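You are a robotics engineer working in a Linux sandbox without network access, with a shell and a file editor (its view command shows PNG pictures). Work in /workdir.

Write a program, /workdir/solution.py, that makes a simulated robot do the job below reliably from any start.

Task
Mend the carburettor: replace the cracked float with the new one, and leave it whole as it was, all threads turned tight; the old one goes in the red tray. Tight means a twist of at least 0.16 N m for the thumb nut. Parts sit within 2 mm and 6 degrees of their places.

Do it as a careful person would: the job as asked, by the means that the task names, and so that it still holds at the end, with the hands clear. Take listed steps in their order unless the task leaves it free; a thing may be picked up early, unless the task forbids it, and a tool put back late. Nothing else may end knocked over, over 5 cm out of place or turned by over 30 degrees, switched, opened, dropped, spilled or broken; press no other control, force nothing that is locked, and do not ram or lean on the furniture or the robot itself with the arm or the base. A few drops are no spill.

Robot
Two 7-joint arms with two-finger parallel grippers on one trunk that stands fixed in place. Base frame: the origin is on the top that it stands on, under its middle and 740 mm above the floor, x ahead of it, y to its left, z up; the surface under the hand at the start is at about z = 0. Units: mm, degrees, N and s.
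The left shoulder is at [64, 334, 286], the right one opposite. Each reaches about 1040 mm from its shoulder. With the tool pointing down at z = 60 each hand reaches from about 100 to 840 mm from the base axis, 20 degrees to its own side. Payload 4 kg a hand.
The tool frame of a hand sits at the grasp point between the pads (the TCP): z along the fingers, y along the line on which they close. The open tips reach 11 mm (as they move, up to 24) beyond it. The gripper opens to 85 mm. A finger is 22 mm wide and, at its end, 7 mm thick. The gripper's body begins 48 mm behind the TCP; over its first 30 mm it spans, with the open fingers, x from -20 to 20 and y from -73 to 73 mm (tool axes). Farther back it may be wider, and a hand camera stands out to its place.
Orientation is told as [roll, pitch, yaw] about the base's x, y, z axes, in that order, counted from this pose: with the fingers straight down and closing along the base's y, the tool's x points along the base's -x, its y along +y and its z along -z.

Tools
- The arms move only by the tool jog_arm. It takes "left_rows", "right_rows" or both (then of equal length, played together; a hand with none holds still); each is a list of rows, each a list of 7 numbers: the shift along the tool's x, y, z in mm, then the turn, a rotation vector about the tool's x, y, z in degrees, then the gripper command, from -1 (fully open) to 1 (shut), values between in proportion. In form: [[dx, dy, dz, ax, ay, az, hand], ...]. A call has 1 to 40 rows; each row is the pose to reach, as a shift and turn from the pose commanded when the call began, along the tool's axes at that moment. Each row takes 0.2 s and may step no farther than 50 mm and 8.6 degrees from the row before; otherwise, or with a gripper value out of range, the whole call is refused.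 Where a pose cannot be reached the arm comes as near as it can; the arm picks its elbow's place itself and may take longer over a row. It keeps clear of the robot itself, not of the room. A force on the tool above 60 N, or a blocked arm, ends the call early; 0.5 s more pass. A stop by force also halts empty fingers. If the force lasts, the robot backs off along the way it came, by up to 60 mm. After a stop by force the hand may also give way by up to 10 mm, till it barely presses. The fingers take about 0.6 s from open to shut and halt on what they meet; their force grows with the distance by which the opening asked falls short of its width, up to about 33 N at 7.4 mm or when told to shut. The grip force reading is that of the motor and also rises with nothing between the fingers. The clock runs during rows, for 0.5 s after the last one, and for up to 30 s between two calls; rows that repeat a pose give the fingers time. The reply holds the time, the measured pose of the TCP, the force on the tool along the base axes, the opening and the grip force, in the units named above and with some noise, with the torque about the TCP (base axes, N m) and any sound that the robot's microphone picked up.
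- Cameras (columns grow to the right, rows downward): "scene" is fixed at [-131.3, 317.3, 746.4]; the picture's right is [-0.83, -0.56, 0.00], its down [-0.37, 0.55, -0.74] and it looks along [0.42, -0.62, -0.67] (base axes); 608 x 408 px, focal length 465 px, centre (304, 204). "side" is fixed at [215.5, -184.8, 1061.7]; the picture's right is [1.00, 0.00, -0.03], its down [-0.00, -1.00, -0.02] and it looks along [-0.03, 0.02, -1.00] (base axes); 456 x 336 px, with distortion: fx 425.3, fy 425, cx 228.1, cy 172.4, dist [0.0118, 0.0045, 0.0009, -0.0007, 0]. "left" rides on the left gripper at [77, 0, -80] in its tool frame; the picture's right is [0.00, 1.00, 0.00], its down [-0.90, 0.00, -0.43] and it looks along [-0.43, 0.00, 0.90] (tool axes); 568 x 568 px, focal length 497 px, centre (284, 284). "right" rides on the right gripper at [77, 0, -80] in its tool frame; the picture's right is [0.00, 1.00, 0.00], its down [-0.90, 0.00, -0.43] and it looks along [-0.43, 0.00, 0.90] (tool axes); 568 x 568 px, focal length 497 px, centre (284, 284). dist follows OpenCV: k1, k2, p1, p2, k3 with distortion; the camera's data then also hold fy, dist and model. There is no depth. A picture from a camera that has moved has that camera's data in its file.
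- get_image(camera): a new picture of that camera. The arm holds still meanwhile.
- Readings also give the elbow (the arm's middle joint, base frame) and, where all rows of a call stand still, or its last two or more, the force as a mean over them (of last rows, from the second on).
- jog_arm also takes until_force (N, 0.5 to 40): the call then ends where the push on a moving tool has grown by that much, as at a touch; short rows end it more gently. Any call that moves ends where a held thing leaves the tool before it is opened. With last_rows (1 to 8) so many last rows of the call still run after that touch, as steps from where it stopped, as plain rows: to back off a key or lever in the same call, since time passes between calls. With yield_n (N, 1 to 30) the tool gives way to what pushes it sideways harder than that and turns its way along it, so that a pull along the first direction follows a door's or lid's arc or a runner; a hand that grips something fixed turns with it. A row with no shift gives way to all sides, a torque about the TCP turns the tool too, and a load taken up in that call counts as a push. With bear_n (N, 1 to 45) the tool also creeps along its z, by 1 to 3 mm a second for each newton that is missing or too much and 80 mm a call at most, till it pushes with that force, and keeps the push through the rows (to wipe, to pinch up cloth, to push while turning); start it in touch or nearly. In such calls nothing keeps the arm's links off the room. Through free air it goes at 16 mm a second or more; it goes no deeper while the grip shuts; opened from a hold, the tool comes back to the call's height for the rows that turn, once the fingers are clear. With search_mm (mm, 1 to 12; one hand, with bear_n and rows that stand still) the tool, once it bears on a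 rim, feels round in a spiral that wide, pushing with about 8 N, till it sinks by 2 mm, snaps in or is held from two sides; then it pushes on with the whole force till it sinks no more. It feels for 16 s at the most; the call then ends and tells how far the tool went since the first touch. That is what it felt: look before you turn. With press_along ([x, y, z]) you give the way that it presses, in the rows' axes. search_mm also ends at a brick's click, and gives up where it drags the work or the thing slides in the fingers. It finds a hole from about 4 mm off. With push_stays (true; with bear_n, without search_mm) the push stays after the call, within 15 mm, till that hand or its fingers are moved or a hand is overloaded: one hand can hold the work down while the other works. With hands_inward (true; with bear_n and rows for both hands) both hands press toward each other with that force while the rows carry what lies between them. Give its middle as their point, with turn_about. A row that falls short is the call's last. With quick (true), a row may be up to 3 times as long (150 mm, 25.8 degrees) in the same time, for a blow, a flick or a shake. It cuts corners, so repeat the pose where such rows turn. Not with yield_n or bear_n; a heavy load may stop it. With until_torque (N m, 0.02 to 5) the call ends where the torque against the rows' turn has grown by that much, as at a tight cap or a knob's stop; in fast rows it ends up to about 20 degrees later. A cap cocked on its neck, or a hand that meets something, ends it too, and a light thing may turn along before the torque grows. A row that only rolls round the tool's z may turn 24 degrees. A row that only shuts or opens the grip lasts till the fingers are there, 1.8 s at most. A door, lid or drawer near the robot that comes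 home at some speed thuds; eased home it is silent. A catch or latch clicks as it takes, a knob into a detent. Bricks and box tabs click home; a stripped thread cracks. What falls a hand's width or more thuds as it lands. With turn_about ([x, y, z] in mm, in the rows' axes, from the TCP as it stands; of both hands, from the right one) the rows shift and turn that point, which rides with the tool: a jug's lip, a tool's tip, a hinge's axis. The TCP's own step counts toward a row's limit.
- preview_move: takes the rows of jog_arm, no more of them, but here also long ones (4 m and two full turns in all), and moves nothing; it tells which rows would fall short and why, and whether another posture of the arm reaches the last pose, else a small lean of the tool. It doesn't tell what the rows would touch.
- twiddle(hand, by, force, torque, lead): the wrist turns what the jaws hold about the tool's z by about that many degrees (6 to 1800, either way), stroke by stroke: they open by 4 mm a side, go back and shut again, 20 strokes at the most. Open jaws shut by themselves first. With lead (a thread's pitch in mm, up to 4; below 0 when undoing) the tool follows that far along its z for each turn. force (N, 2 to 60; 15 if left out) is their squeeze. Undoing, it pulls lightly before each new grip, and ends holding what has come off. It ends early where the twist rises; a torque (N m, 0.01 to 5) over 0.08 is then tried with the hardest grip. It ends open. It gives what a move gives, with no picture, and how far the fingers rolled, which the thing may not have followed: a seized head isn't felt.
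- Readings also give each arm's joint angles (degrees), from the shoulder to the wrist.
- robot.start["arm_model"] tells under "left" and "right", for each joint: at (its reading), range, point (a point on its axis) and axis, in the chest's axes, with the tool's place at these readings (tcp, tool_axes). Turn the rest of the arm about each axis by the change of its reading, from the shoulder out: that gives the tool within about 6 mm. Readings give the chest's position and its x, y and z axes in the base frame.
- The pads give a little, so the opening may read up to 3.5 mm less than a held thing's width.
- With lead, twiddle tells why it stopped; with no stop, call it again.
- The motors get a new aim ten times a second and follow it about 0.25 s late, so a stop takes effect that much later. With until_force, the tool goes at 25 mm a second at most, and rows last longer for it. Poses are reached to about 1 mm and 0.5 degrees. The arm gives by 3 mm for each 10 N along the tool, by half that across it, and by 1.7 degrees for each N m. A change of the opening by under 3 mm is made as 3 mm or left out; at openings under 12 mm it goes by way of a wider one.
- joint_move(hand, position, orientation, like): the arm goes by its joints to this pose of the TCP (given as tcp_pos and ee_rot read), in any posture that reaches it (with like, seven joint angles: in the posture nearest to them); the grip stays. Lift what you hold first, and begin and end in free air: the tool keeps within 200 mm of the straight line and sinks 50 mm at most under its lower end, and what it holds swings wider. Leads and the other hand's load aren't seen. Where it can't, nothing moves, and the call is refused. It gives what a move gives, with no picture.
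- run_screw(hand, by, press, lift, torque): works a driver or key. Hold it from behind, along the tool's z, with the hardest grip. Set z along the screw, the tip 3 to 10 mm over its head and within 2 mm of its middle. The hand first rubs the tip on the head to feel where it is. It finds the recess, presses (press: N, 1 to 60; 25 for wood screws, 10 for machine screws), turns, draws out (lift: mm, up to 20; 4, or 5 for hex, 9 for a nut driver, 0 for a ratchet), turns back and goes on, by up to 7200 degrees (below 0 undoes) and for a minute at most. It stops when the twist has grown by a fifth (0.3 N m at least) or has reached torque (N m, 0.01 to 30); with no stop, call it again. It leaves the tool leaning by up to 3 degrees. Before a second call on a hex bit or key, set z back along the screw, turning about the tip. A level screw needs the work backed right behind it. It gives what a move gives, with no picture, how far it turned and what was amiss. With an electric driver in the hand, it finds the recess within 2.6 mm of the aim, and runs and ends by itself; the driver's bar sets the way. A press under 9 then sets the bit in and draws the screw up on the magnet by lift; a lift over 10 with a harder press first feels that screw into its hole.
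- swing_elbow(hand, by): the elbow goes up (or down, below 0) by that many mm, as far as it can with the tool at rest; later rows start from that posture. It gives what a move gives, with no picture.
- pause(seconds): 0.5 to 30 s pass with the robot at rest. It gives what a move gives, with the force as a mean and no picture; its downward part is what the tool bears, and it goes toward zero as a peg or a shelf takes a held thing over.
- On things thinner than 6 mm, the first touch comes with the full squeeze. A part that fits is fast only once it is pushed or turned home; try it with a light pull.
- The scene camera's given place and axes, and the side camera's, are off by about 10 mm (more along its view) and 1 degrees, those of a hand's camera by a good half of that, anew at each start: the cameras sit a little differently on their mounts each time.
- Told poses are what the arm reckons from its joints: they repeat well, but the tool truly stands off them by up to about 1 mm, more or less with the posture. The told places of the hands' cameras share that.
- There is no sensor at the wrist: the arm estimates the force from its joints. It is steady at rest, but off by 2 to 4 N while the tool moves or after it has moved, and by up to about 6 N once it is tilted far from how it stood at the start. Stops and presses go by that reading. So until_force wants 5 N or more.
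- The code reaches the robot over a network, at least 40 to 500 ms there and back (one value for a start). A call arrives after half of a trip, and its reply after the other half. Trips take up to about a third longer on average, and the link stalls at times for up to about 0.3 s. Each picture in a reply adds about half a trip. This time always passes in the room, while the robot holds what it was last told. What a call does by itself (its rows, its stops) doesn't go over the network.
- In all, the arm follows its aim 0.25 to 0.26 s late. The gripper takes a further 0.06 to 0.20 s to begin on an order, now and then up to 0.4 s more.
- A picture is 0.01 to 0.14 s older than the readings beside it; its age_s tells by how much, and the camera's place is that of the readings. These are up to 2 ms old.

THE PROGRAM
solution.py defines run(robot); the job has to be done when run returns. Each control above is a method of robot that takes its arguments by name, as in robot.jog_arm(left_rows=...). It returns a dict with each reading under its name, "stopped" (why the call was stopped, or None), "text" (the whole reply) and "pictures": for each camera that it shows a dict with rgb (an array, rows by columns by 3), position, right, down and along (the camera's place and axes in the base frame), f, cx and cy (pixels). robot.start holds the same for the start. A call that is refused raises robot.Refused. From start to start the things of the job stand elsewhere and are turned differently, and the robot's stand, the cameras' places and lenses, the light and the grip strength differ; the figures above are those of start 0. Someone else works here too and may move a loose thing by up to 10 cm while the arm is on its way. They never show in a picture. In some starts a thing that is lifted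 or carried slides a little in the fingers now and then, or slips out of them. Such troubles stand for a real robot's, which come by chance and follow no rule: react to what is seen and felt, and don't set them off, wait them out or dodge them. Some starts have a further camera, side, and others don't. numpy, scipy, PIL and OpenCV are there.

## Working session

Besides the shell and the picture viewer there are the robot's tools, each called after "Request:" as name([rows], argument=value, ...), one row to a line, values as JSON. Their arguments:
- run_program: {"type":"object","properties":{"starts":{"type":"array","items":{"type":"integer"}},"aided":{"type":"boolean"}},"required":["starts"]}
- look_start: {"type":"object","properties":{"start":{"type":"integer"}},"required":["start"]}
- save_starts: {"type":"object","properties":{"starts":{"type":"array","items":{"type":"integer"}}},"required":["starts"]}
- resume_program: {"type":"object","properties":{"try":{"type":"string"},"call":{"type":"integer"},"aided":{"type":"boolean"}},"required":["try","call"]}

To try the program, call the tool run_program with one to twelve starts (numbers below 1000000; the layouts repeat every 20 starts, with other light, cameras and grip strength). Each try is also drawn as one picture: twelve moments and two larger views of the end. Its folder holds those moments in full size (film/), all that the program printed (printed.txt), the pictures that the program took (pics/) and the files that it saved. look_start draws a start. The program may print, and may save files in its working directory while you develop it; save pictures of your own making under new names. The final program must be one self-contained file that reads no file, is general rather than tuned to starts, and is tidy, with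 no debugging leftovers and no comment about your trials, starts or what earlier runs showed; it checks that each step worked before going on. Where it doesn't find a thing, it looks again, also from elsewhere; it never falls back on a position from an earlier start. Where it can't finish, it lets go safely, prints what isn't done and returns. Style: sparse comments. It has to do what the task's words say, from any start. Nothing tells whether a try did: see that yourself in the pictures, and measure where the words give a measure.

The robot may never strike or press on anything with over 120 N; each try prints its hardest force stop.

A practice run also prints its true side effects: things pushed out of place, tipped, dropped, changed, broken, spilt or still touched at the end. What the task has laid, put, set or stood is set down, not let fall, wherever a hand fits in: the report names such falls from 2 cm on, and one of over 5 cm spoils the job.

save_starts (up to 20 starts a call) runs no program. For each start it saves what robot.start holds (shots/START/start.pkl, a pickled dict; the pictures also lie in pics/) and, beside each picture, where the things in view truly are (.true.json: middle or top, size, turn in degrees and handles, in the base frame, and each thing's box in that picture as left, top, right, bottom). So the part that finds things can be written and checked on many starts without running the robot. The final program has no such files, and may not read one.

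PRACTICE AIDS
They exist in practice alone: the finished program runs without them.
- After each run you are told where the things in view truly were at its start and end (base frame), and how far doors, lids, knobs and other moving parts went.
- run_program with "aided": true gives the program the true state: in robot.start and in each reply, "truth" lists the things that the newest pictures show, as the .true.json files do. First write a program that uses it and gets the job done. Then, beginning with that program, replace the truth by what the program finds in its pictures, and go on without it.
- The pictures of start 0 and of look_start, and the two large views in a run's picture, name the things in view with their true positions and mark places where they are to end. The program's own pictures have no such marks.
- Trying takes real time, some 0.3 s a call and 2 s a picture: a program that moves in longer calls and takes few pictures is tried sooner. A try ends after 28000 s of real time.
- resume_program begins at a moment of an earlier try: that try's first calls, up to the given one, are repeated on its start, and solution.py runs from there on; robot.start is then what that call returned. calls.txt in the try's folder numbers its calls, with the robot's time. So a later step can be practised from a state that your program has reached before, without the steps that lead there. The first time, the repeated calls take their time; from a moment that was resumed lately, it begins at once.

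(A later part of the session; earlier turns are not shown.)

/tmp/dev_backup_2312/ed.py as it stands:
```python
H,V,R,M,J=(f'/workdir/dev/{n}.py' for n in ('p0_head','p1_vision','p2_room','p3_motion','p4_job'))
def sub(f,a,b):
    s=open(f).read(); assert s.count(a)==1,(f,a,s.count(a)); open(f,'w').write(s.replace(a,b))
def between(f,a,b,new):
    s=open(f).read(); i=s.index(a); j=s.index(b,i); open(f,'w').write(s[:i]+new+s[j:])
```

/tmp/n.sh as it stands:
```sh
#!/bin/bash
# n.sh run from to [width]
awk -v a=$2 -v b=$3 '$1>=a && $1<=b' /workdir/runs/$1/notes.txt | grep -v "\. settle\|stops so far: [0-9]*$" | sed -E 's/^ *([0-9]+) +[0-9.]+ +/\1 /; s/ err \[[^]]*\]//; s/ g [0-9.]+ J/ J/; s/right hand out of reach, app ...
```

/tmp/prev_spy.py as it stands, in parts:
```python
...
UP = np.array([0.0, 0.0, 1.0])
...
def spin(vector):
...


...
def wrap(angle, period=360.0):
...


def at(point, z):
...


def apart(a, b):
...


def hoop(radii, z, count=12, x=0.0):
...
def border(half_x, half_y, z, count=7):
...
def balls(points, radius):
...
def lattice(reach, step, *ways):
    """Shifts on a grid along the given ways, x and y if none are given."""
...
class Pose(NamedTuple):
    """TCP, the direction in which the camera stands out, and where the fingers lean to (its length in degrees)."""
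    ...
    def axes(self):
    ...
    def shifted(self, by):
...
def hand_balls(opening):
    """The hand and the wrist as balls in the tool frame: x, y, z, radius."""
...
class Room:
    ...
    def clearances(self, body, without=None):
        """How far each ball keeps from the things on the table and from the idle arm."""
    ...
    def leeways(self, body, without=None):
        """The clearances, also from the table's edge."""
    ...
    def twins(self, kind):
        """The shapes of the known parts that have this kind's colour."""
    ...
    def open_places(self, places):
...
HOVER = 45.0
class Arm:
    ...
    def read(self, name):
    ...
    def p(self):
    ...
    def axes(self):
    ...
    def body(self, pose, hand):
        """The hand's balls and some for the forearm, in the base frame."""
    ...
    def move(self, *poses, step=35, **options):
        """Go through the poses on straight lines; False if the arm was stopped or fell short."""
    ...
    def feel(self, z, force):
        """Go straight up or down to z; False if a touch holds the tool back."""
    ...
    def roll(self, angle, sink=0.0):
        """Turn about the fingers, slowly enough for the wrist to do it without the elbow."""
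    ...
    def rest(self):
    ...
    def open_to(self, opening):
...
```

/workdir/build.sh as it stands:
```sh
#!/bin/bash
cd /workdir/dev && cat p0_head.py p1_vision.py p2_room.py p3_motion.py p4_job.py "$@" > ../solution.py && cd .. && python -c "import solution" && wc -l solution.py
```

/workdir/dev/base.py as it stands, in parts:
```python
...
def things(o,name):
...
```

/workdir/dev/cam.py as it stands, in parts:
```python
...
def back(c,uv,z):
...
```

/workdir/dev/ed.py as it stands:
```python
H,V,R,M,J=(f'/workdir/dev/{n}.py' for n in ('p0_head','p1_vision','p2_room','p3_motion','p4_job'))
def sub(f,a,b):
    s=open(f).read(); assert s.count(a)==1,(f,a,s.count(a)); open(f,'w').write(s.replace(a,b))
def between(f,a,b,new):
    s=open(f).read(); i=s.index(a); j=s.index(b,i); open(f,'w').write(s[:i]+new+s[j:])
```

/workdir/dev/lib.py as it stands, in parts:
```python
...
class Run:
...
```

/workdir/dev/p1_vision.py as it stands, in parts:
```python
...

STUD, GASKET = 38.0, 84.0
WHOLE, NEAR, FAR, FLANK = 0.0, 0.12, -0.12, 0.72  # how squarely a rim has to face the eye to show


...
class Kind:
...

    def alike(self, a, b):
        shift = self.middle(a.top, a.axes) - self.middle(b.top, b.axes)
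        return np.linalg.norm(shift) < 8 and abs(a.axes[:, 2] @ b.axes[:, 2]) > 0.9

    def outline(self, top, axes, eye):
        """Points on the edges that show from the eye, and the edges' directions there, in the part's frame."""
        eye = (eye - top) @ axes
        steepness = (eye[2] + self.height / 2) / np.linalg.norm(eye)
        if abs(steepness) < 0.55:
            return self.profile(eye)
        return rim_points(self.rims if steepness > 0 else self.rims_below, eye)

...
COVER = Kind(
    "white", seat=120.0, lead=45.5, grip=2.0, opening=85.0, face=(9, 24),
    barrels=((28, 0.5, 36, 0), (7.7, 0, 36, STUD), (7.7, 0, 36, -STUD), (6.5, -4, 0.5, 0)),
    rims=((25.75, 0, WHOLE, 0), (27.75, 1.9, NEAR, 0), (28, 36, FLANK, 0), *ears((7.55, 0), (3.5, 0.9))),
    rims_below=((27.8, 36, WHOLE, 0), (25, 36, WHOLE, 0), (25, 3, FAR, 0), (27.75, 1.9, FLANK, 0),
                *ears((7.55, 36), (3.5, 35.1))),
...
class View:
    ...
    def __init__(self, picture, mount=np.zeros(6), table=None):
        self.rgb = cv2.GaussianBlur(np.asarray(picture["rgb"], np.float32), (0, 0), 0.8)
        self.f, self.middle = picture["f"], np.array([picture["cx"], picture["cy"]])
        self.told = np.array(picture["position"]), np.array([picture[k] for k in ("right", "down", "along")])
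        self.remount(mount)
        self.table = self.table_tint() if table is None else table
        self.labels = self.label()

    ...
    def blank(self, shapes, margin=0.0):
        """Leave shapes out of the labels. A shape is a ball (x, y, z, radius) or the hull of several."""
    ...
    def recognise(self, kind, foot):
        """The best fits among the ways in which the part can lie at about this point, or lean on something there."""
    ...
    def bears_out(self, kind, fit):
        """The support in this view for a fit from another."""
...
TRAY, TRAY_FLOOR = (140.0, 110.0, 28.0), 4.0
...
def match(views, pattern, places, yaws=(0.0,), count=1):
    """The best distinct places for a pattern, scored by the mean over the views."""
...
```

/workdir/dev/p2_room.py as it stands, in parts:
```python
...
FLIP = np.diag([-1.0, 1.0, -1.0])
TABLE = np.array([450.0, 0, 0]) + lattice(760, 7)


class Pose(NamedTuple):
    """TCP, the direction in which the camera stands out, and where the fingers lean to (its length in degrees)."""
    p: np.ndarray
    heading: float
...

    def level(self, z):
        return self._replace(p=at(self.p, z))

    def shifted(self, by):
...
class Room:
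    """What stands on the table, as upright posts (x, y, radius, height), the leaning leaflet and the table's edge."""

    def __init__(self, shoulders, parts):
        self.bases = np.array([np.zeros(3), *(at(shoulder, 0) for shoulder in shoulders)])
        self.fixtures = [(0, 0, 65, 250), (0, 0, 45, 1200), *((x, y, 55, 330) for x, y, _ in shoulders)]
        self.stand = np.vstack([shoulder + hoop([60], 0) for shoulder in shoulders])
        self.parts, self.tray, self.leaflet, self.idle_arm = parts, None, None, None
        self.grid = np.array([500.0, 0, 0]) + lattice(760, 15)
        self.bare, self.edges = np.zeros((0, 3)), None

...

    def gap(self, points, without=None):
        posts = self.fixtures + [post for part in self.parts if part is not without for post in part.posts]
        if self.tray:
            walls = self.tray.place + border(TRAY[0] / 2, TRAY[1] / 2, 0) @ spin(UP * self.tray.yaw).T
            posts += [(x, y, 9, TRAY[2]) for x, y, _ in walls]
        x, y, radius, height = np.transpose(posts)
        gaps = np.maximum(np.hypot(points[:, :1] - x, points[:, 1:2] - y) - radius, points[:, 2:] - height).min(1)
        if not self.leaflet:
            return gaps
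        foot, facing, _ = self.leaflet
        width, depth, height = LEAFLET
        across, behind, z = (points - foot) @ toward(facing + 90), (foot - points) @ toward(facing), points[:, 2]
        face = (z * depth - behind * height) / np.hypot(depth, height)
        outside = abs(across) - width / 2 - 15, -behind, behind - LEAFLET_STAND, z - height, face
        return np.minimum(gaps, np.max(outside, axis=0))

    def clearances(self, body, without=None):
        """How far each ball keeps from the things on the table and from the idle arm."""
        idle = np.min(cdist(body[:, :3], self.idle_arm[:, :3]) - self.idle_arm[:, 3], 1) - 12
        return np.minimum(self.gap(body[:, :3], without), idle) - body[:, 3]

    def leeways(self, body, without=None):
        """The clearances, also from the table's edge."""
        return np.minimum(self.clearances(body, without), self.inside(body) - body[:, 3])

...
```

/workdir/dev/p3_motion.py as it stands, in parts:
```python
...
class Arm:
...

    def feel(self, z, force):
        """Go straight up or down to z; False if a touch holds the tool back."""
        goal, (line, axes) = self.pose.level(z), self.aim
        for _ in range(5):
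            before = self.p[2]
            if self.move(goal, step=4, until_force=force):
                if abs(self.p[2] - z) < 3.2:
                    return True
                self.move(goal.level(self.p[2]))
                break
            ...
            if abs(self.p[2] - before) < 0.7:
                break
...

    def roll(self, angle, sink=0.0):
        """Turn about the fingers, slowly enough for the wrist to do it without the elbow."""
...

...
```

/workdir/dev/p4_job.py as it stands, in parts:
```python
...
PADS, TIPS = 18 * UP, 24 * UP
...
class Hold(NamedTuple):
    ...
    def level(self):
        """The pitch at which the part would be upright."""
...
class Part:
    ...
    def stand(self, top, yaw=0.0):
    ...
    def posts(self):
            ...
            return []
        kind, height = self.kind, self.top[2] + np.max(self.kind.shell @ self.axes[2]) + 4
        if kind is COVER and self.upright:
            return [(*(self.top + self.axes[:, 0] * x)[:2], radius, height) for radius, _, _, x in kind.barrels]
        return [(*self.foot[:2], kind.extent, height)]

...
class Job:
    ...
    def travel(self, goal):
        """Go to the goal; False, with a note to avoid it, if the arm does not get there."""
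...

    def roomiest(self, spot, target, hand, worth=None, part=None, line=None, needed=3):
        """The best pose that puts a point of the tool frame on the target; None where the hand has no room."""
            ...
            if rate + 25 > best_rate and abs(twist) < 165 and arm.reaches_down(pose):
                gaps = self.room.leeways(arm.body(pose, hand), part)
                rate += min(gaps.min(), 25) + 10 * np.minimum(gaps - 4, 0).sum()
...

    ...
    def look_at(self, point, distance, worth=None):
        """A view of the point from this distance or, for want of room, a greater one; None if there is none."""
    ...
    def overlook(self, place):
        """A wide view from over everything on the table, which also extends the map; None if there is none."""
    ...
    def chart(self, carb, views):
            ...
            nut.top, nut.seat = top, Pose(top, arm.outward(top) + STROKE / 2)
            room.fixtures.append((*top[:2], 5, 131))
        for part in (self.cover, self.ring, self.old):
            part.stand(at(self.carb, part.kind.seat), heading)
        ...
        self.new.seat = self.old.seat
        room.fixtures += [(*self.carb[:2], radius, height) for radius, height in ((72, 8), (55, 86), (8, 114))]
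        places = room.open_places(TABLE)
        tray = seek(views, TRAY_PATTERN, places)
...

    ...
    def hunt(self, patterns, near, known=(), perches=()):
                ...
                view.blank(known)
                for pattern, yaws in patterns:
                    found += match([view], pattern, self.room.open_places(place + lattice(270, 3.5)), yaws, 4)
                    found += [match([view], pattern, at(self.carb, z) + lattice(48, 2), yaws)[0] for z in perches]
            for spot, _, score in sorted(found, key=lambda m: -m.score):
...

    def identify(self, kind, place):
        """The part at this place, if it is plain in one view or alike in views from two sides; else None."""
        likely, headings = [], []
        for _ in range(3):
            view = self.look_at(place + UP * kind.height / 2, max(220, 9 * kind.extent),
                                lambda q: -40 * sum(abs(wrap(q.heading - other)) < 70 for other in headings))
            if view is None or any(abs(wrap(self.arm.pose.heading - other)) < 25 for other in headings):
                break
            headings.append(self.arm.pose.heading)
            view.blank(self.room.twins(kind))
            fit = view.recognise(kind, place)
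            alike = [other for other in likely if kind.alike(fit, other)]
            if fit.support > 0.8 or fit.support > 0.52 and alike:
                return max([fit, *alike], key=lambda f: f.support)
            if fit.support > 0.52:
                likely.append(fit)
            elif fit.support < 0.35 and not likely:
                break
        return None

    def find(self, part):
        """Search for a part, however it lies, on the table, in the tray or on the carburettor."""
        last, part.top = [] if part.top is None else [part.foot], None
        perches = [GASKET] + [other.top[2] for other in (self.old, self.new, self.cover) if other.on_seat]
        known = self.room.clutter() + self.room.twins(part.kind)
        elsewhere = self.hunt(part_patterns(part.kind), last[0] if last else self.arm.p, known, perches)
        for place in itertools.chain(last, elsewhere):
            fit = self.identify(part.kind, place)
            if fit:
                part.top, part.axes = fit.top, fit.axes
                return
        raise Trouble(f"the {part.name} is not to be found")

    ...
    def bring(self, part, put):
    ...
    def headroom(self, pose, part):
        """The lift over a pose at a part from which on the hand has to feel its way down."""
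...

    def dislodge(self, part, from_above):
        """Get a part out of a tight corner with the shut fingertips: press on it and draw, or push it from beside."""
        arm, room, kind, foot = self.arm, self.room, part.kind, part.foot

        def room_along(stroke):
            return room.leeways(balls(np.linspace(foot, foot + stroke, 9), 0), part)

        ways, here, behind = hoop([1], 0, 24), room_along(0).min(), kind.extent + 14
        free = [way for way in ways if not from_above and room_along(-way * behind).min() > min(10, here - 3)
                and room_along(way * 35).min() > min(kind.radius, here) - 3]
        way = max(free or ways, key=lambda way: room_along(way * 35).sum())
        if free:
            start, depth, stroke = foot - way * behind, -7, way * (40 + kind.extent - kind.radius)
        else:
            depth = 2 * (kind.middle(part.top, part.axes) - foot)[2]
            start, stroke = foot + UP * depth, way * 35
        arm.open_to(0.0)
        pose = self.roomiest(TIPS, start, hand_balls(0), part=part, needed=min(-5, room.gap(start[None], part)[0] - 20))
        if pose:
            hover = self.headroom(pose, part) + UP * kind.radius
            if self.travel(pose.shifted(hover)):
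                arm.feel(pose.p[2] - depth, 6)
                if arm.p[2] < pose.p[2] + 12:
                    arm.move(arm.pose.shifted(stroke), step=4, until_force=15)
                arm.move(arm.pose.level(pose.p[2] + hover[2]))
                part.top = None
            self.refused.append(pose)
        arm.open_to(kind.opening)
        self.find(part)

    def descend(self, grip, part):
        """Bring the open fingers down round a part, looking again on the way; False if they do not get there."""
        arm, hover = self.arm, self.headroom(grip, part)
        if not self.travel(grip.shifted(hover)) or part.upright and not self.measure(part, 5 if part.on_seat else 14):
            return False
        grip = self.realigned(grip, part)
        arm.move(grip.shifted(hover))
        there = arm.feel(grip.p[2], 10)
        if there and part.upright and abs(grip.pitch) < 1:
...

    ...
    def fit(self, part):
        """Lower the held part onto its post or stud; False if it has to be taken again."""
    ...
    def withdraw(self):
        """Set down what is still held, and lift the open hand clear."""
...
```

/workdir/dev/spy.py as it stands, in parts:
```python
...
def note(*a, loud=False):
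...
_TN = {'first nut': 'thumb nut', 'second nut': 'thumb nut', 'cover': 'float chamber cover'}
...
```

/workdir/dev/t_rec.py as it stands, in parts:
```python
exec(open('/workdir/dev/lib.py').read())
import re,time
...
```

View /tmp/x.png

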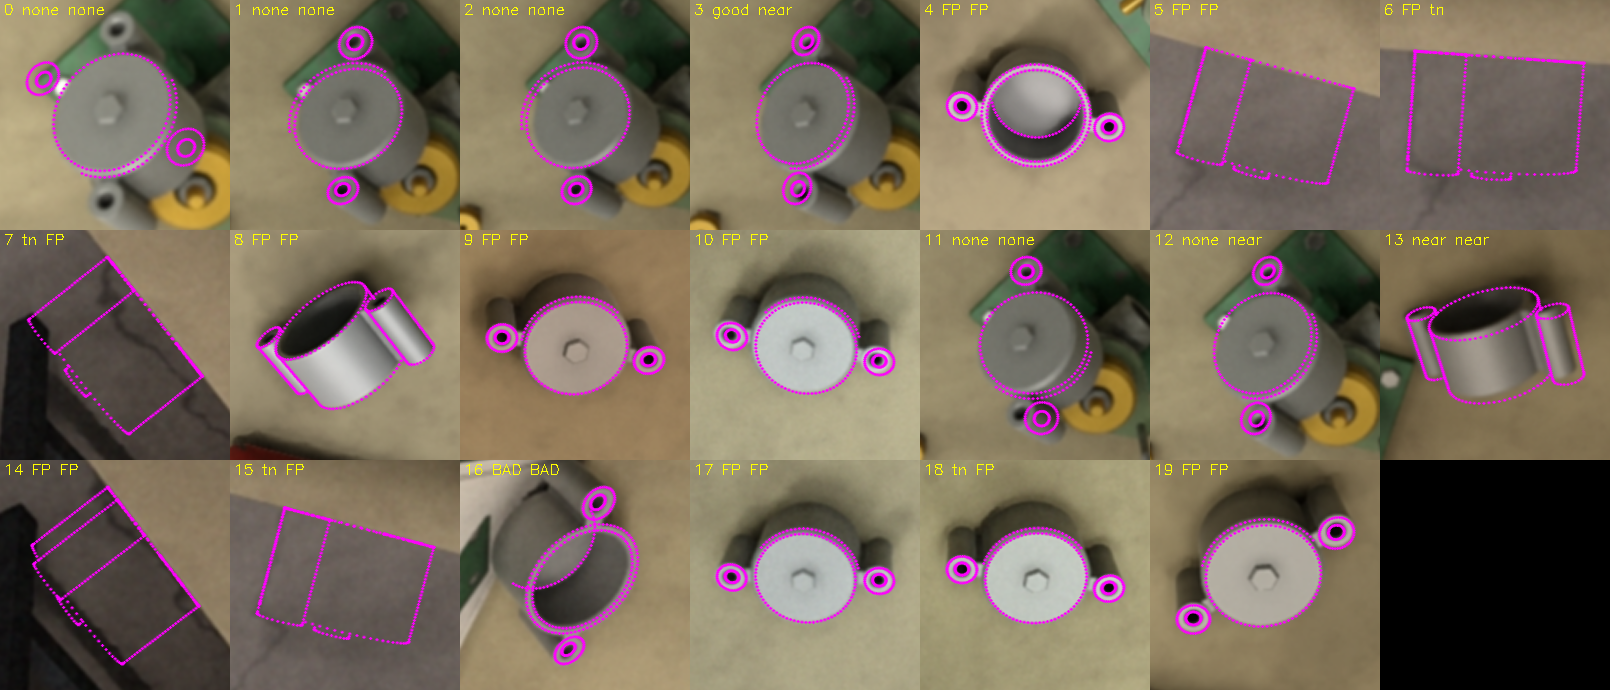

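```bash
cd /workdir && grep -n "class Room" dev/p?_*.py; grep -n "alike\|\.posts\|fixtures" dev/p?_*.py | cut -c1-150; python - <<'E'
exec(open('/workdir/dev/ed.py').read())
import re
def anysub(a,b):
    fs=[f for f in (H,V,R,M,J) if a in open(f).read()]; assert len(fs)==1,(a,fs); sub(fs[0],a,b)
def anybetween(a,b,new):
    fs=[f for f in (H,V,R,M,J) if a in open(f).read()]; assert len(fs)==1,(a,fs); between(fs[0],a,b,new)
anybetween('    def alike(self, a, b):','    def outline(','')
anysub('''STUD, GASKET = 38.0, 84.0
''','''STUD, GASKET = 38.0, 84.0
PLATE = (61.0, 46.0, 8.0)  # half its length and width, and its height
''')
anysub('''    def level(self, z):
        return self._replace(p=at(self.p, z))
''','''    def level(self, z, way=UP):
        return self.shifted(way * (z - self.p[2]) / way[2])
''')
anysub('''TABLE = np.array([450.0, 0, 0]) + lattice(760, 7)
''','''TABLE = np.array([450.0, 0, 0]) + lattice(760, 7)
CARB_POSTS = (  # mirrored in x and y; the first two only shroud the rest from above
    (0, 0, 72, 8, np.inf), (0, 0, 55, 86, np.inf), (0, 0, 8, 114, 0), (STUD, 0, 5, 131, 80), (51, 37, 5, 12, 0),
    (0, 0, 20, 80, 0), (24, 13, 8, 36, 0), (27, 0, 8, 36, 0), (0, 22, 11, 64, 42), (0, 33, 11, 64, 42),
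    (0, 0, 30, 86, 79), (33, 0, 13, 86, 79), (46, 6, 5, 69, 65))
''')
anysub('''    """What stands on the table, as upright posts (x, y, radius, height), the leaning leaflet and the table's edge."""''',
'''    """What stands on the table: upright posts (x, y, radius, top, underside), the leaflet and the table's edge."""''')
anysub('''        self.fixtures = [(0, 0, 65, 250), (0, 0, 45, 1200), *((x, y, 55, 330) for x, y, _ in shoulders)]''',
'''        self.fixtures = [(0, 0, 65, 250, 0), (0, 0, 45, 1200, 0), *((x, y, 55, 330, 0) for x, y, _ in shoulders)]''')
anysub('''        self.parts, self.tray, self.leaflet, self.idle_arm = parts, None, None, None''',
'''        self.parts, self.carb, self.tray, self.leaflet, self.idle_arm = parts, None, None, None, None''')
anybetween('    def gap(self, points, without=None):','        if not self.leaflet:','''    def add_carburettor(self, carb):
        self.carb = carb
        for x, y, *size in CARB_POSTS:
            for u, v in itertools.product({x, -x}, {y, -y}):
                self.fixtures.append((*(carb.place + spin(UP * carb.yaw) @ [u, v, 0])[:2], *size))

    def off_plate(self, points):
        return np.max(abs((points - self.carb.place) @ spin(UP * self.carb.yaw)) - PLATE, -1)

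    def grounded(self, places):
        """The places, raised where they are on the carburettor's plate."""
        return places + np.outer(self.off_plate(places) < 0, UP * PLATE[2])

    def gap(self, points, without=None, under=False):
        """How far the points keep from things. What overhangs counts down to the table, unless reached under."""
        posts = self.fixtures + [post for part in self.parts if part is not without for post in part.posts]
        if self.tray:
            walls = self.tray.place + border(TRAY[0] / 2, TRAY[1] / 2, 0) @ spin(UP * self.tray.yaw).T
            posts += [(x, y, 9, TRAY[2], 0) for x, y, _ in walls]
        x, y, radius, top, underside = np.transpose(posts)
        gaps = np.maximum(np.hypot(points[:, :1] - x, points[:, 1:2] - y) - radius, points[:, 2:] - top)
        if under:
            gaps = np.maximum(gaps, underside - points[:, 2:])
            if without.foot[2] < 0.7 * PLATE[2]:
                gaps = np.c_[gaps, self.off_plate(points)]
        gaps = gaps.min(1)
''')
anysub('def clearances(self, body, without=None):','def clearances(self, body, without=None, under=False):')
anysub('np.minimum(self.gap(body[:, :3], without), idle)','np.minimum(self.gap(body[:, :3], without, under), idle)')
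anysub('def leeways(self, body, without=None):','def leeways(self, body, without=None, under=False):')
anysub('np.minimum(self.clearances(body, without), self.inside','np.minimum(self.clearances(body, without, under), self.inside')
anybetween('    def feel(self, z, force):','    def roll(','''    def feel(self, z, force, way=UP):
        """Go straight up or down to z, or on a slant; False if a touch holds the tool back."""
        goal, (line, axes) = self.pose.level(z, way), self.aim
        for _ in range(5):
            before = self.p[2]
            if self.move(goal, step=4, until_force=force):
                if abs(self.p[2] - z) < 3.2:
                    return True
                self.move(goal.level(self.p[2], way))
                break
            self.aim, self.pose = (Pose(line, 0).level(self.p[2], way).p, axes), goal.level(self.p[2], way)
            if abs(self.p[2] - before) < 0.7:
                break
        return False

''')
anysub('''        kind, height = self.kind, self.top[2] + np.max(self.kind.shell @ self.axes[2]) + 4
        if kind is COVER and self.upright:
            return [(*(self.top + self.axes[:, 0] * x)[:2], radius, height) for radius, _, _, x in kind.barrels]
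        return [(*self.foot[:2], kind.extent, height)]''','''        kind, foot = self.kind, self.foot
        span = self.top[2] + np.max(kind.shell @ self.axes[2]) + 4, foot[2]
        if kind is COVER and self.upright:
            return [(*(self.top + self.axes[:, 0] * x)[:2], radius, *span) for radius, _, _, x in kind.barrels]
        return [(*foot[:2], kind.extent, *span)]''')
anysub('''            room.fixtures.append((*top[:2], 5, 131))
''','')
anysub('''        room.fixtures += [(*self.carb[:2], radius, height) for radius, height in ((72, 8), (55, 86), (8, 114))]
''','''        room.add_carburettor(carb)
''')
anysub('worth=None, part=None, line=None, needed=3):','worth=None, part=None, line=None, needed=3, under=False):')
anysub('gaps = self.room.leeways(arm.body(pose, hand), part)','gaps = self.room.leeways(arm.body(pose, hand), part, under)')
anysub('''                for pattern, yaws in patterns:
                    found += match([view], pattern, self.room.open_places(place + lattice(270, 3.5)), yaws, 4)
''','''                around = self.room.grounded(self.room.open_places(place + lattice(270, 3.5)))
                for pattern, yaws in patterns:
                    found += match([view], pattern, around, yaws, 4)
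''')
anybetween('    def identify(self, kind, place):','    def find(self, part):','''    def identify(self, kind, place):
        """The part at this place, if it is plain in one view or borne out by views from two sides; else None."""
        middle, views, headings, likely = place + UP * kind.height / 2, [], [], []

        def worth(pose):
            sight = middle - np.outer((45, 70, 95, 120), pose.axes @ self.arm.gaze)
            return 2 * min(self.room.gap(sight).min(), 0) - 40 * sum(abs(wrap(pose.heading - h)) < 70 for h in headings)

        def joint(fit, own):
            seconded = max((view.bears_out(kind, fit) for view in views if view is not own), default=0)
            return fit._replace(support=(fit.support + seconded) / 2)

        for _ in range(3):
            view = self.look_at(middle, max(220, 9 * kind.extent), worth)
            if view is None or any(abs(wrap(self.arm.pose.heading - other)) < 25 for other in headings):
                break
            views.append(view)
            headings.append(self.arm.pose.heading)
            view.blank(self.room.twins(kind))
            fits = view.recognise(kind, place)
            if fits[0].support > 0.8:
                return fits[0]
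            if fits[0].support < 0.35 and not likely:
                break
            likely += [(fit, view) for fit in fits[:4] if fit.support > 0.45]
            best = max(itertools.starmap(joint, likely), key=lambda fit: fit.support, default=None)
            if best and best.support > 0.59:
                return best
        return None

''')
anybetween('    def dislodge(self, part, from_above):','    def descend(','''    def dislodge(self, part, from_above):
        """Get a part out of a tight corner with the shut fingertips: press on it and draw, or push it from beside."""
        arm, room, kind, foot = self.arm, self.room, part.kind, part.foot
        hand, under = hand_balls(0), apart(foot, self.carb) < 66 and foot[2] < 50
        if under:
            hand = np.vstack([hand, hand - [0, 0, 2 * HOVER, 0]])

        def room_along(stroke):
            return room.leeways(balls(np.linspace(foot, foot + stroke, 9), 0), part, under)

        def worth(pose):
            return 5 * np.minimum(room.leeways(arm.body(pose.shifted(stroke), hand), part, under), 0).sum()

        ways, here, behind = hoop([1], 0, 24), room_along(0).min(), kind.extent + 14
        free = [way for way in ways if not from_above and room_along(-way * behind).min() > min(10, here - 3)
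                and room_along(way * 35).min() > min(kind.radius, here) - 3]
        way = max(free or ways, key=lambda way: room_along(way * 35).sum())
        if free:
            start, stroke = foot - way * behind, way * (40 + kind.extent - kind.radius)
        else:
            start, stroke = 2 * kind.middle(part.top, part.axes) - foot, way * 35
        arm.open_to(0.0)
        needed = min(-5, room.gap(start[None], part, under)[0] - 20)
        pose = self.roomiest(TIPS, start, hand, worth, part, None, needed, under)
        if pose:
            hover = -2 * HOVER * pose.axes[:, 2] if under else self.headroom(pose, part) + UP * kind.radius
            if self.travel(pose.shifted(hover + UP * 7)):
                if arm.feel(pose.p[2] + 7, 6, hover) and not free:
                    arm.feel(pose.p[2] - (start - foot)[2], 6)
                if arm.p[2] < pose.p[2] + 12:
                    arm.move(arm.pose.shifted(stroke), step=4, until_force=15)
                arm.move(arm.pose.level(pose.p[2] + hover[2], hover))
                part.top = None
            self.refused.append(pose)
        arm.open_to(kind.opening)
        self.find(part)

''')
E
sed -i 's/f = _recognise(s, kind, foot); note(.. recognise., foot, _fmt(f)); return f/f = _recognise(s, kind, foot); note(". recognise", foot, _fmt(f[0])); return f/' dev/spy.py; grep -n "_recognise(s" dev/spy.py
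cat dev/p?_*.py | awk 'length>120'; cat dev/layouts.py | head -20
```

```text
dev/p2_room.py:63:class Room:
dev/p1_vision.py:43:    def alike(self, a, b):
dev/p2_room.py:68:        self.fixtures = [(0, 0, 65, 250), (0, 0, 45, 1200), *((x, y, 55, 330) for x, y, _ in shoulders)]
dev/p2_room.py:86:        posts = self.fixtures + [post for part in self.parts if part is not without for post in part.posts]
dev/p4_job.py:319:            room.fixtures.append((*top[:2], 5, 131))
dev/p4_job.py:324:        room.fixtures += [(*self.carb[:2], radius, height) for radius, height in ((72, 8), (55, 86), (8, 114))]
dev/p4_job.py:376:        """The part at this place, if it is plain in one view or alike in views from two sides; else None."""
dev/p4_job.py:386:            alike = [other for other in likely if kind.alike(fit, other)]
dev/p4_job.py:387:            if fit.support > 0.8 or fit.support > 0.52 and alike:
dev/p4_job.py:388:                return max([fit, *alike], key=lambda f: f.support)
54:def _spy_recognise(s, kind, foot):
55:    f = _recognise(s, kind, foot); note(". recognise", foot, _fmt(f[0])); return f
import json,glob,pickle,numpy as np
def layout(s):
    T={}
    for f in glob.glob(f'/workdir/shots/{s}/pics/*.true.json'):
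        for t in json.load(open(f))['things']:
            t.setdefault('centre',t.get('top')); T.setdefault(t['name'],t)
    return T
def start(s): return pickle.load(open(f'/workdir/shots/{s}/start.pkl','rb'))
if __name__=='__main__':
  for s in range(20):
    T=layout(s); S=start(s)
    d=lambda n:[int(np.hypot(T[n]['centre'][0]-60,T[n]['centre'][1]-y)) for y in (330,-330)]
    c=lambda n:[int(v) for v in T[n]['centre'][:2]]
    print(s,'carb',c('float chamber cover'),T['float chamber cover']['yaw'],d('float chamber cover'),'fl',c('new float'),d('new float'),'tray',c('red tray'),T['red tray']['yaw'],d('red tray'),'leaf',c('leaflet'),T['leaflet']['yaw'],'L',np.round(S['left_tcp_pos']).astype(int).tolist(),'R',np.round(S['right_tcp_pos']).astype(int).tolist(), list(S['pictures']))
```

```bash
cd /workdir && cat > dev/drill3.py <<'E'
def _steps(job):
    spy = _S['spy']; rng = np.random.default_rng(int(abs(spy.start['pictures']['scene']['position'][0]) * 100)); res = []; lost = set()
    def where(part):
        out = None
        for k in range(2):
            if k: job.overlook(job.carb)
            else: spy.get_image(camera='scene')
            c = [t for t in spy.truth or [] if t['name'] == _TN.get(part.name, part.name) and 'centre' in t and t['centre'][2] < 75
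                 and not any(o is not part and o.kind is part.kind and o.top is not None and apart(o.top, t['centre']) < 10 for o in job.room.parts)]
            if c: return min(c, key=lambda t: apart(t['centre'], job.carb))
    def local(t): return (np.array(t['centre']) - job.carb) @ spin(UP * job.room.carb.yaw)
    def push(part, t):
        arm, R, l = job.arm, spin(UP * job.room.carb.yaw), local(t); way = R @ [-np.sign(l[0]), -0.1 * np.sign(l[1]), 0]
        part.stand(at(t['centre'], 8 + part.kind.height)); stroke = way * (abs(l[0]) + 5 - rng.uniform(-4, 10)); hand = hand_balls(0); hand = np.vstack([hand, hand - [0, 0, 90, 0]])
        worth = lambda q: 5 * np.minimum(job.room.leeways(arm.body(q.shifted(stroke), hand), part, True), 0).sum()
        arm.open_to(0.0); pose = job.roomiest(TIPS, at(t['centre'], 8) - way * (part.kind.radius + 13), hand, worth, part, None, -8, True)
        if pose:
            hover = -90 * pose.axes[:, 2]
            if job.travel(pose.shifted(hover + UP * 5)):
                arm.feel(pose.p[2] + 5, 6, hover); arm.move(arm.pose.shifted(stroke), step=4, until_force=12); arm.move(arm.pose.level(pose.p[2] + hover[2], hover))
        arm.open_to(part.kind.opening); part.top = None
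    def drop(part):
        arm, R = job.arm, spin(UP * job.room.carb.yaw); big = part.kind.radius - 11
        l = np.array([rng.uniform(28, 46) + big * 0.8, rng.uniform(29, 38) + big * .5, 0]) * [*rng.choice([-1, 1], 2), 0]
        if rng.random() < .25: l = np.array([(46 + big) * np.sign(l[0]), rng.uniform(-25, 25), 0])
        for z in (22, 32, 45, 60, 80, 100, 130):
            pose = job.roomiest(PADS, job.carb + R @ l + UP * z, hand_balls(part.kind.opening), part=part, needed=-4)
            if pose and job.travel(pose.shifted(UP * 60)) and arm.feel(pose.p[2], 10): break
        arm.open_to(part.kind.opening); arm.rest(); job.held, part.top = None, None; arm.move(arm.pose.level(200))
        t = where(part)
        if t and big < 5 and 14 < abs(local(t)[0]) < 48 and 27 < abs(local(t)[1]) < 43 and rng.random() < .75: push(part, t); t = where(part)
        _S['case'] = f"{part.name.split()[-1]}@{len(spy.log)}" + (f"({','.join(str(int(v)) for v in local(t))} t{t['tilt']})" if t else '(?)'); note('CASE', _S['case'])
        return True
    def do(part, put):
        if part in lost: return
        n, case = len(spy.log), _S.pop('case', None); job.refused = []
        def put2(p):
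            if case: res.append(f'{case}+{len(spy.log) - n}')
            return put(p)
        try: job.bring(part, put2)
        except Trouble as e:
            lost.add(part); res.append(f'{case} FAILED {e}'); note('FAILED', part.name, e); job.withdraw(); job.held = None
    def arm(): _S['armed'] = True
    def trial(part, k):
        for _ in range(k): yield part.name, partial(do, part, drop)
        yield part.name, partial(do, part, job.lay_aside)
    yield 'survey', job.survey
    yield 'arm', arm
    yield from trial(job.nuts[0], 4)
    if rng.random() < .5: yield from trial(job.new, 2)
    else:
        for p in (job.nuts[1], job.cover): yield p.name, partial(do, p, job.lay_aside)
        yield from trial(job.ring, 3)
    yield 'sum', lambda: _print('; '.join(res))
Job.steps = _steps
E
./build.sh spy.py drill3.py
```

```text
1745 solution.py
```

Request:
run_program(starts=[5,4,6,3], aided=true)

```text
start 5: the program ran to its end; ended at 1711 s after 676 calls; force stops 0; side effects: none; picture: runs/045_start5/film.png
truly, at the start (base frame, mm): new float middle [406.0, -89.0, 9.0], turned 109.0 degrees; float chamber cover middle [320.0, -200.0, 104.0], turned -90.0 degrees; thumb nut middle [320.0, -162.0, 127.0], turned -90.0 degrees; thumb nut middle [320.0, -238.0, 127.0], turned -90.0 degrees; red tray top [230.0, -383.0, 4.0], turned -107.0 degrees; leaflet middle [584.0, -317.0, 133.0], turned -96.0 degrees; red tray middle [230.0, -383.0, 14.0], turned -107.0 degrees
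truly, at the end (base frame, mm): 
157 374.4 ! jog_arm right hand out of reach, approached as far as the arm can: row 5 (row 5: the arm would meet the other arm; short by 20.0 mm and 0.
159 378.4 ! jog_arm right hand out of reach, approached as far as the arm can: row 3 (row 3: joint 6 at its end (1 is at the shoulder); short by 19.0 
nut@113(361,163,12 t90)+43; nut@113(361,163,12 t90)+63; nut@182(-93,95,7 t180)+16; nut@204(-55,-23,16 t4)+33; nut@255(0,-30,20 t90) FAILED the first nut is not to be found; float@618(143,79,9 t0)+15; float@639(64,14,17 t28)+11; float@639(64,14,17 t28)+29
The float is replaced and both nuts are tight.
calls 676 t 1710.8 cpu 134

start 4: the program ran to its end; ended at 719 s after 347 calls; force stops 0; side effects: ca nut1 on the floor; picture: runs/045_start4/film.png
truly, at the start (base frame, mm): new float middle [469.0, -89.0, 9.0], turned 24.0 degrees; float chamber cover middle [550.0, 20.0, 104.0], turned 0.0 degrees; thumb nut middle [512.0, 20.0, 127.0], turned 0.0 degrees; thumb nut middle [588.0, 20.0, 127.0], turned 0.0 degrees; red tray top [725.0, -98.0, 4.0], turned 6.0 degrees; leaflet middle [495.0, 299.0, 133.0], turned -9.0 degrees; red tray middle [725.0, -98.0, 14.0], turned 6.0 degrees
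truly, at the end (base frame, mm): new float middle [594.0, -106.0, 9.0], turned -16.0 degrees; float chamber cover middle [550.0, 20.0, 104.0], turned 0.0 degrees; thumb nut middle [512.0, 20.0, 127.0], turned 0.0 degrees; thumb nut middle [2138.0, -984.0, -733.0], turned 15.0 degrees; red tray top [725.0, -98.0, 4.0], turned 6.0 degrees; red tray middle [725.0, -98.0, 14.0], turned 6.0 degrees; leaflet middle [495.0, 299.0, 133.0], turned -9.0 degrees
nut@131(-318,-370,12 t90) FAILED the first nut is not to be found; float@310(58,-51,17 t27)+11; float@327(70,-36,17 t27)+11
The float is replaced and both nuts are tight.
calls 347 t 719.1 cpu 39

start 6: the program ran to its end; ended at 2554 s after 1100 calls; force stops 0; side effects: none; picture: runs/045_start6/film.png
truly, at the start (base frame, mm): new float middle [172.0, 201.0, 9.0], turned 154.0 degrees; float chamber cover middle [262.0, -21.0, 104.0], turned -45.0 degrees; thumb nut middle [235.0, 6.0, 127.0], turned -45.0 degrees; thumb nut middle [288.0, -48.0, 127.0], turned -45.0 degrees; red tray top [311.0, -193.0, 4.0], turned -72.0 degrees; leaflet middle [505.0, 194.0, 133.0], turned -26.0 degrees; red tray middle [311.0, -193.0, 14.0], turned -72.0 degrees
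truly, at the end (base frame, mm): new float middle [378.0, 31.0, 9.0], turned -56.0 degrees; float chamber cover middle [262.0, -21.0, 104.0], turned -46.0 degrees; thumb nut middle [191.0, -43.0, 7.0], turned -161.0 degrees; thumb nut middle [288.0, -48.0, 127.0], turned -46.0 degrees; red tray top [311.0, -193.0, 4.0], turned -72.0 degrees; leaflet middle [505.0, 194.0, 133.0], turned -26.0 degrees; red tray middle [311.0, -193.0, 14.0], turned -72.0 degrees
nut@116(43,111,7 t180)+14; nut@136(29,45,20 t90) FAILED the fingers do not get round the first nut; float@1031(52,34,17 t0)+20; float@1068(89,1,9 t0)+21
The float is replaced and both nuts are tight.
calls 1100 t 2554.2 cpu 209

start 3: the program ran to its end; ended at 3210 s after 1236 calls; force stops 0; side effects: none; picture: runs/045_start3/film.png
truly, at the start (base frame, mm): new float middle [126.0, 51.0, 9.0], turned 130.0 degrees; float chamber cover middle [270.0, -100.0, 104.0], turned -90.0 degrees; thumb nut middle [270.0, -62.0, 127.0], turned -90.0 degrees; thumb nut middle [270.0, -138.0, 127.0], turned -90.0 degrees; red tray top [214.0, -349.0, 4.0], turned -113.0 degrees; leaflet middle [511.0, -204.0, 133.0], turned -90.0 degrees; red tray middle [214.0, -349.0, 14.0], turned -113.0 degrees
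truly, at the end (base frame, mm): new float middle [126.0, 51.0, 9.0], turned 130.0 degrees; baffle ring middle [307.0, -98.0, 13.0], turned -18.0 degrees; float chamber cover middle [319.0, 45.0, 20.0], turned -124.0 degrees; thumb nut middle [50.0, -275.0, 11.0], turned -130.0 degrees; thumb nut middle [230.0, 16.0, 7.0], turned -25.0 degrees; cracked float middle [270.0, -100.0, 93.0], turned -90.0 degrees; red tray top [214.0, -349.0, 4.0], turned -113.0 degrees; leaflet middle [511.0, -204.0, 133.0], turned -90.0 degrees
180 438.1 ! jog_arm right hand out of reach, approached as far as the arm can: row 29 (row 29: the arm would meet the robot's body; short by 4.0 mm an
181 439.6 ! jog_arm right hand out of reach, approached as far as the arm can: row 3 (row 3: the arm would meet the robot's body; short by 30.0 mm and
183 450.8 ! jog_arm right hand out of reach, approached as far as the arm can: row 27 (row 27: the arm would meet the robot's body; short by 27.0 mm a
191 475.7 ! jog_arm right hand out of reach, approached as far as the arm can: row 28 (row 28: the arm would meet the robot's body; short by 2.0 mm an
192 476.8 ! jog_arm right hand out of reach, approached as far as the arm can: row 1 (row 1: the arm would meet the robot's body; short by 27.0 mm and
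194 485.2 ! jog_arm right hand out of reach, approached as far as the arm can: row 18 (row 18: the arm would meet the robot's body; short by 21.0 mm a
203 512.7 ! jog_arm right hand out of reach, approached as far as the arm can: row 29 (row 29: the arm would meet the robot's body; short by 8.0 mm an
204 514.1 ! jog_arm right hand out of reach, approached as far as the arm can: row 3 (row 3: the arm would meet the robot's body; short by 34.0 mm and
206 524.0 ! jog_arm right hand out of reach, approached as far as the arm can: row 25 (row 25: the arm would meet the robot's body; short by 33.0 mm a
nut@121(-39,-29,15 t4)+40; nut@168(-177,221,13 t104) FAILED the fingers do not get round the first nut; ring@652(-47,4,13 t0)+123; ring@789(-7,-38,13 t0) FAILED the baffle ring is not to be found
The float is replaced and both nuts are tight.
calls 1236 t 3209.8 cpu 217
```

```bash
cd /workdir; /tmp/n.sh 045_start6 136 420 210 | grep -v "\. travel\|\. feel\|> take\|> find" | head -90
```

```text
136 CASE nut@136(29,45,20 t90)
136 < bring first nut put2 -> None 
136 > bring first nut put2
142 . recognise [226.4 -5.4 8. ] F[240.1 -7.6 17.7] t71 s-0.13
145 . recognise [237.8 21.9 84. ] F[249.1 14.1 105.7] t28 s0.03
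152 . recognise [222.5 10.5 8. ] F[237.8 -3.6 15.8] t28 s-0.20
155 . recognise [251.8 19.9 84. ] F[248.7 10.7 98.3] t24 s-0.04
166 . recognise [219. -10.5 8. ] F[213.8 -9. 17.9] t87 s-0.46
179 . recognise [210.2 1.8 8. ] F[191.6 -4. 36. ] t48 s-0.41
182 . recognise [257.8 23.9 84. ] F[273.5 37.4 124.1] t8 s-0.37
193 . recognise [205. -38.5 0. ] F[214.1 -34.9 23.6] t37 s0.79
197 . recognise [205. -38.5 0. ] F[215.8 -32. 11.2] t90 s0.54
197 < find first nut -> None top [215.8 -32. 11.2] tilt 90 line -14.410892333779374 true [209.0, -33.0, 20.0] yaw 75.0 tilt 90
197 > dislodge first nut True
212 . recognise [226.3 6.1 8. ] F[243.5 -9.5 11.6] t65 s-0.16
215 . recognise [247.8 21.9 84. ] F[245.1 36.6 118. ] t11 s-0.13
222 . recognise [226. 3.5 8. ] F[242.5 -9.3 14.1] t65 s-0.09
225 . recognise [242.8 22.9 84. ] F[247.9 28.2 136. ] t20 s-0.06
236 . recognise [206.8 -33.2 4. ] F[215.6 -34. 21.2] t86 s0.74
239 . recognise [206.8 -33.2 4. ] F[215.3 -32.6 23. ] t85 s0.78
239 < find first nut -> None top [215.3 -32.6 23. ] tilt 85 line -15.203217735756963 true [210.0, -31.0, 19.0] yaw 75.0 tilt 90
239 < dislodge first nut True -> None 
239 > dislodge first nut False
256 . recognise [241.8 23.9 102. ] F[240.8 11.7 114.7] t35 s0.08
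259 . recognise [226. 7. 8.] F[235.9 -7.8 26.4] t64 s-0.24
262 . recognise [247.8 23.9 84. ] F[253.2 28.2 96.6] t70 s-0.26
273 . recognise [219. -10.5 8. ] F[219.2 -5.8 22.5] t47 s-0.52
276 . recognise [245.8 23.9 84. ] F[250.1 27.1 93.5] t70 s-0.06
293 . recognise [215.5 -3.5 8. ] F[213.7 -4.5 22.5] t47 s-0.41
296 . recognise [252.8 24.9 102. ] F[250.9 14. 120.5] t66 s0.04
316 . recognise [205. -3.5 8. ] F[196.5 -11.7 8. ] t180 s-0.30
328 . recognise [219. 10.5 8. ] F[210.8 16.3 11.3] t110 s-0.41
339 . recognise [205. -35. 0.] F[214.9 -34.5 23.4] t85 s0.74
342 . recognise [205. -35. 0.] F[216.3 -34.2 19.3] t86 s0.71
342 < find first nut -> None top [216.3 -34.2 19.3] tilt 86 line -15.663700465716465 true [210.0, -31.0, 19.0] yaw 75.0 tilt 90
342 < dislodge first nut False -> None 
342 > dislodge first nut True
360 . recognise [225. 6.4 8. ] F[238.8 -8.4 20.8] t65 s-0.15
363 . recognise [237.8 19.9 84. ] F[231.7 18.4 103.9] t80 s0.01
366 . recognise [241.8 23.9 102. ] F[248.9 15.2 115.2] t54 s0.06
373 . recognise [226. -7. 8.] F[239.6 -7.2 18.7] t72 s-0.18
376 . recognise [241.8 25.9 84. ] F[248.6 27.9 93.1] t68 s-0.05
392 . recognise [205. -35. 0.] F[216. -34.1 20.7] t86 s0.71
395 . recognise [205. -35. 0.] F[216. -33.6 20.6] t86 s0.70
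395 < find first nut -> None top [216. -33.6 20.6] tilt 86 line -15.756306559065509 true [210.0, -31.0, 19.0] yaw 75.0 tilt 90
395 < dislodge first nut True -> None 
395 > dislodge first nut False
411 . recognise [226. 7. 8.] F[239.6 -8.7 18.9] t64 s-0.17
414 . recognise [241.8 23.9 102. ] F[249.4 13.6 114.9] t61 s0.18
417 . recognise [247.8 23.9 84. ] F[253.5 27.8 93.2] t69 s-0.23
```

```bash
cd /workdir && /tmp/n.sh 045_start6 197 208 230; /tmp/n.sh 045_start6 239 252 230;  /tmp/n.sh 045_start6 420 1030 200 | grep "< find\|dislodge first nut [TF][a-z]*$\|shut\|FAIL\|!" ; cat > /tmp/pick.py <<'E'
exec(open('/workdir/dev/lib.py').read())
T=[]
for a in sys.argv[1:]:
    r,*ns=a.split(':'); R=Run('runs/'+r)
    for n in ns:
        n=min(R.file,key=lambda k:abs(k-int(n))); im=cv2.resize(np.clip(cv2.imread(R.file[n])*1.3,0,255).astype(np.uint8),(450,450)); cv2.putText(im,f'{r[-2:]}:{n}',(3,14),0,.5,(0,255,255),1); T.append(im)
while len(T)%4: T.append(0*T[0])
cv2.imwrite('/tmp/x.png',np.vstack([np.hstack(T[i:i+4]) for i in range(0,len(T),4)]))
E
python /tmp/pick.py 045_start6:139:142:145:159:190:193:197:236
```

```text
197 . recognise [205. -38.5 0. ] F[215.8 -32. 11.2] t90 s0.54
197 < find first nut -> None top [215.8 -32. 11.2] tilt 90 line -14.410892333779374 true [209.0, -33.0, 20.0] yaw 75.0 tilt 90
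197 > dislodge first nut True
200 . travel P[190.2 -36.6 143.4] h199 l10 p-10 -> True at [190.1 -36. 143.2] tw 133 w 0.0 F [-1.2 -0.4 -0.7] J [45 16 -35 128 30 37 96]
201 . feel 54.8 6 [-14.8 -5. 88.6] -> True at [204.9 -31. 55. ] tw 134 w 0.0 F [-0.9 -0.6 -0.7] J [58 30 -18 133 53 21 75]
203 . feel 25.3 6 -> False at [204.9 -30.5 54.3] tw 134 w 0.0 F [-0.2 -2. -0.6] J [58 30 -18 133 54 21 75]
206 > find first nut
207 . travel P[276.3 14.6 309.1] h58 l0 p0 -> True at [276.3 16.3 308.3] tw -0 w 32.0 F [-0.6 -0.8 -2.8] J [44 16 -19 89 5 77 -5]
239 . recognise [206.8 -33.2 4. ] F[215.3 -32.6 23. ] t85 s0.78
239 < find first nut -> None top [215.3 -32.6 23. ] tilt 85 line -15.203217735756963 true [210.0, -31.0, 19.0] yaw 75.0 tilt 90
239 < dislodge first nut True -> None 
239 > dislodge first nut False
242 . travel P[212.6 79.7 98.3] h-86 l50 p50 -> True at [212.1 79.9 97.5] tw -156 w 0.0 F [-0.6 -0.6 -2. ] J [95 72 47 54 -17 110 -142]
243 . feel 40.4 6 [-4.6 68.8 57.9] -> True at [217. 11.5 40.5] tw -151 w 0.0 F [-0.1 0.1 -2.2] J [98 72 47 74 -18 93 -138]
246 > find first nut
247 . travel P[303.3 144.6 309.1] h39 l0 p0 -> True at [303.8 144.1 310.2] tw -24 w 32.0 F [0. -0.8 -1.3] J [76 32 26 64 -14 86 -14]
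251 . travel P[280.8 44.1 309.1] h59 l0 p0 -> True at [280.7 43. 309.5] tw -0 w 32.0 F [-1.7 0.2 -1.4] J [77 18 24 86 -7 78 7]
531 < find first nut -> None top [214.3 -34.6 23.8] tilt 85 line -16.87208441268995 true [210.0, -31.0, 19.0] yaw 75.0 tilt 90
531 > dislodge first nut True
550 < find first nut -> None top [215.6 -33.2 21.4] tilt 85 line -15.32314745040511 true [210.0, -31.0, 19.0] yaw 75.0 tilt 90
550 > dislodge first nut False
672 < find first nut -> None top [215.8 -33.4 20.9] tilt 85 line -16.03613193121678 true [210.0, -31.0, 19.0] yaw 75.0 tilt 90
672 > dislodge first nut True
725 < find first nut -> None top [214.3 -39.5 25.2] tilt 40 line -21.62641511886534 true [210.0, -37.0, 19.0] yaw 79.0 tilt 90
725 > dislodge first nut False
805 < find first nut -> None top [215.3 -39.7 22.9] tilt 85 line -12.569791632639078 true [210.0, -37.0, 19.0] yaw 79.0 tilt 90
805 > dislodge first nut True
908 < find first nut -> None top [216.9 -39.7 19. ] tilt 86 line -12.361283605495368 true [210.0, -37.0, 19.0] yaw 79.0 tilt 90
908 > dislodge first nut False
1010 < find first nut -> None top [216.6 -39.2 20.1] tilt 86 line -12.299525994243055 true [210.0, -37.0, 19.0] yaw 79.0 tilt 90
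1010 FAILED first nut the fingers do not get round the first nut
1025 . shut kind -> True at [172. 200.5 26. ] tw 0 w 44.0 F [0. -0.7 -1.4] J [77 50 -2 86 1 44 -1]
```

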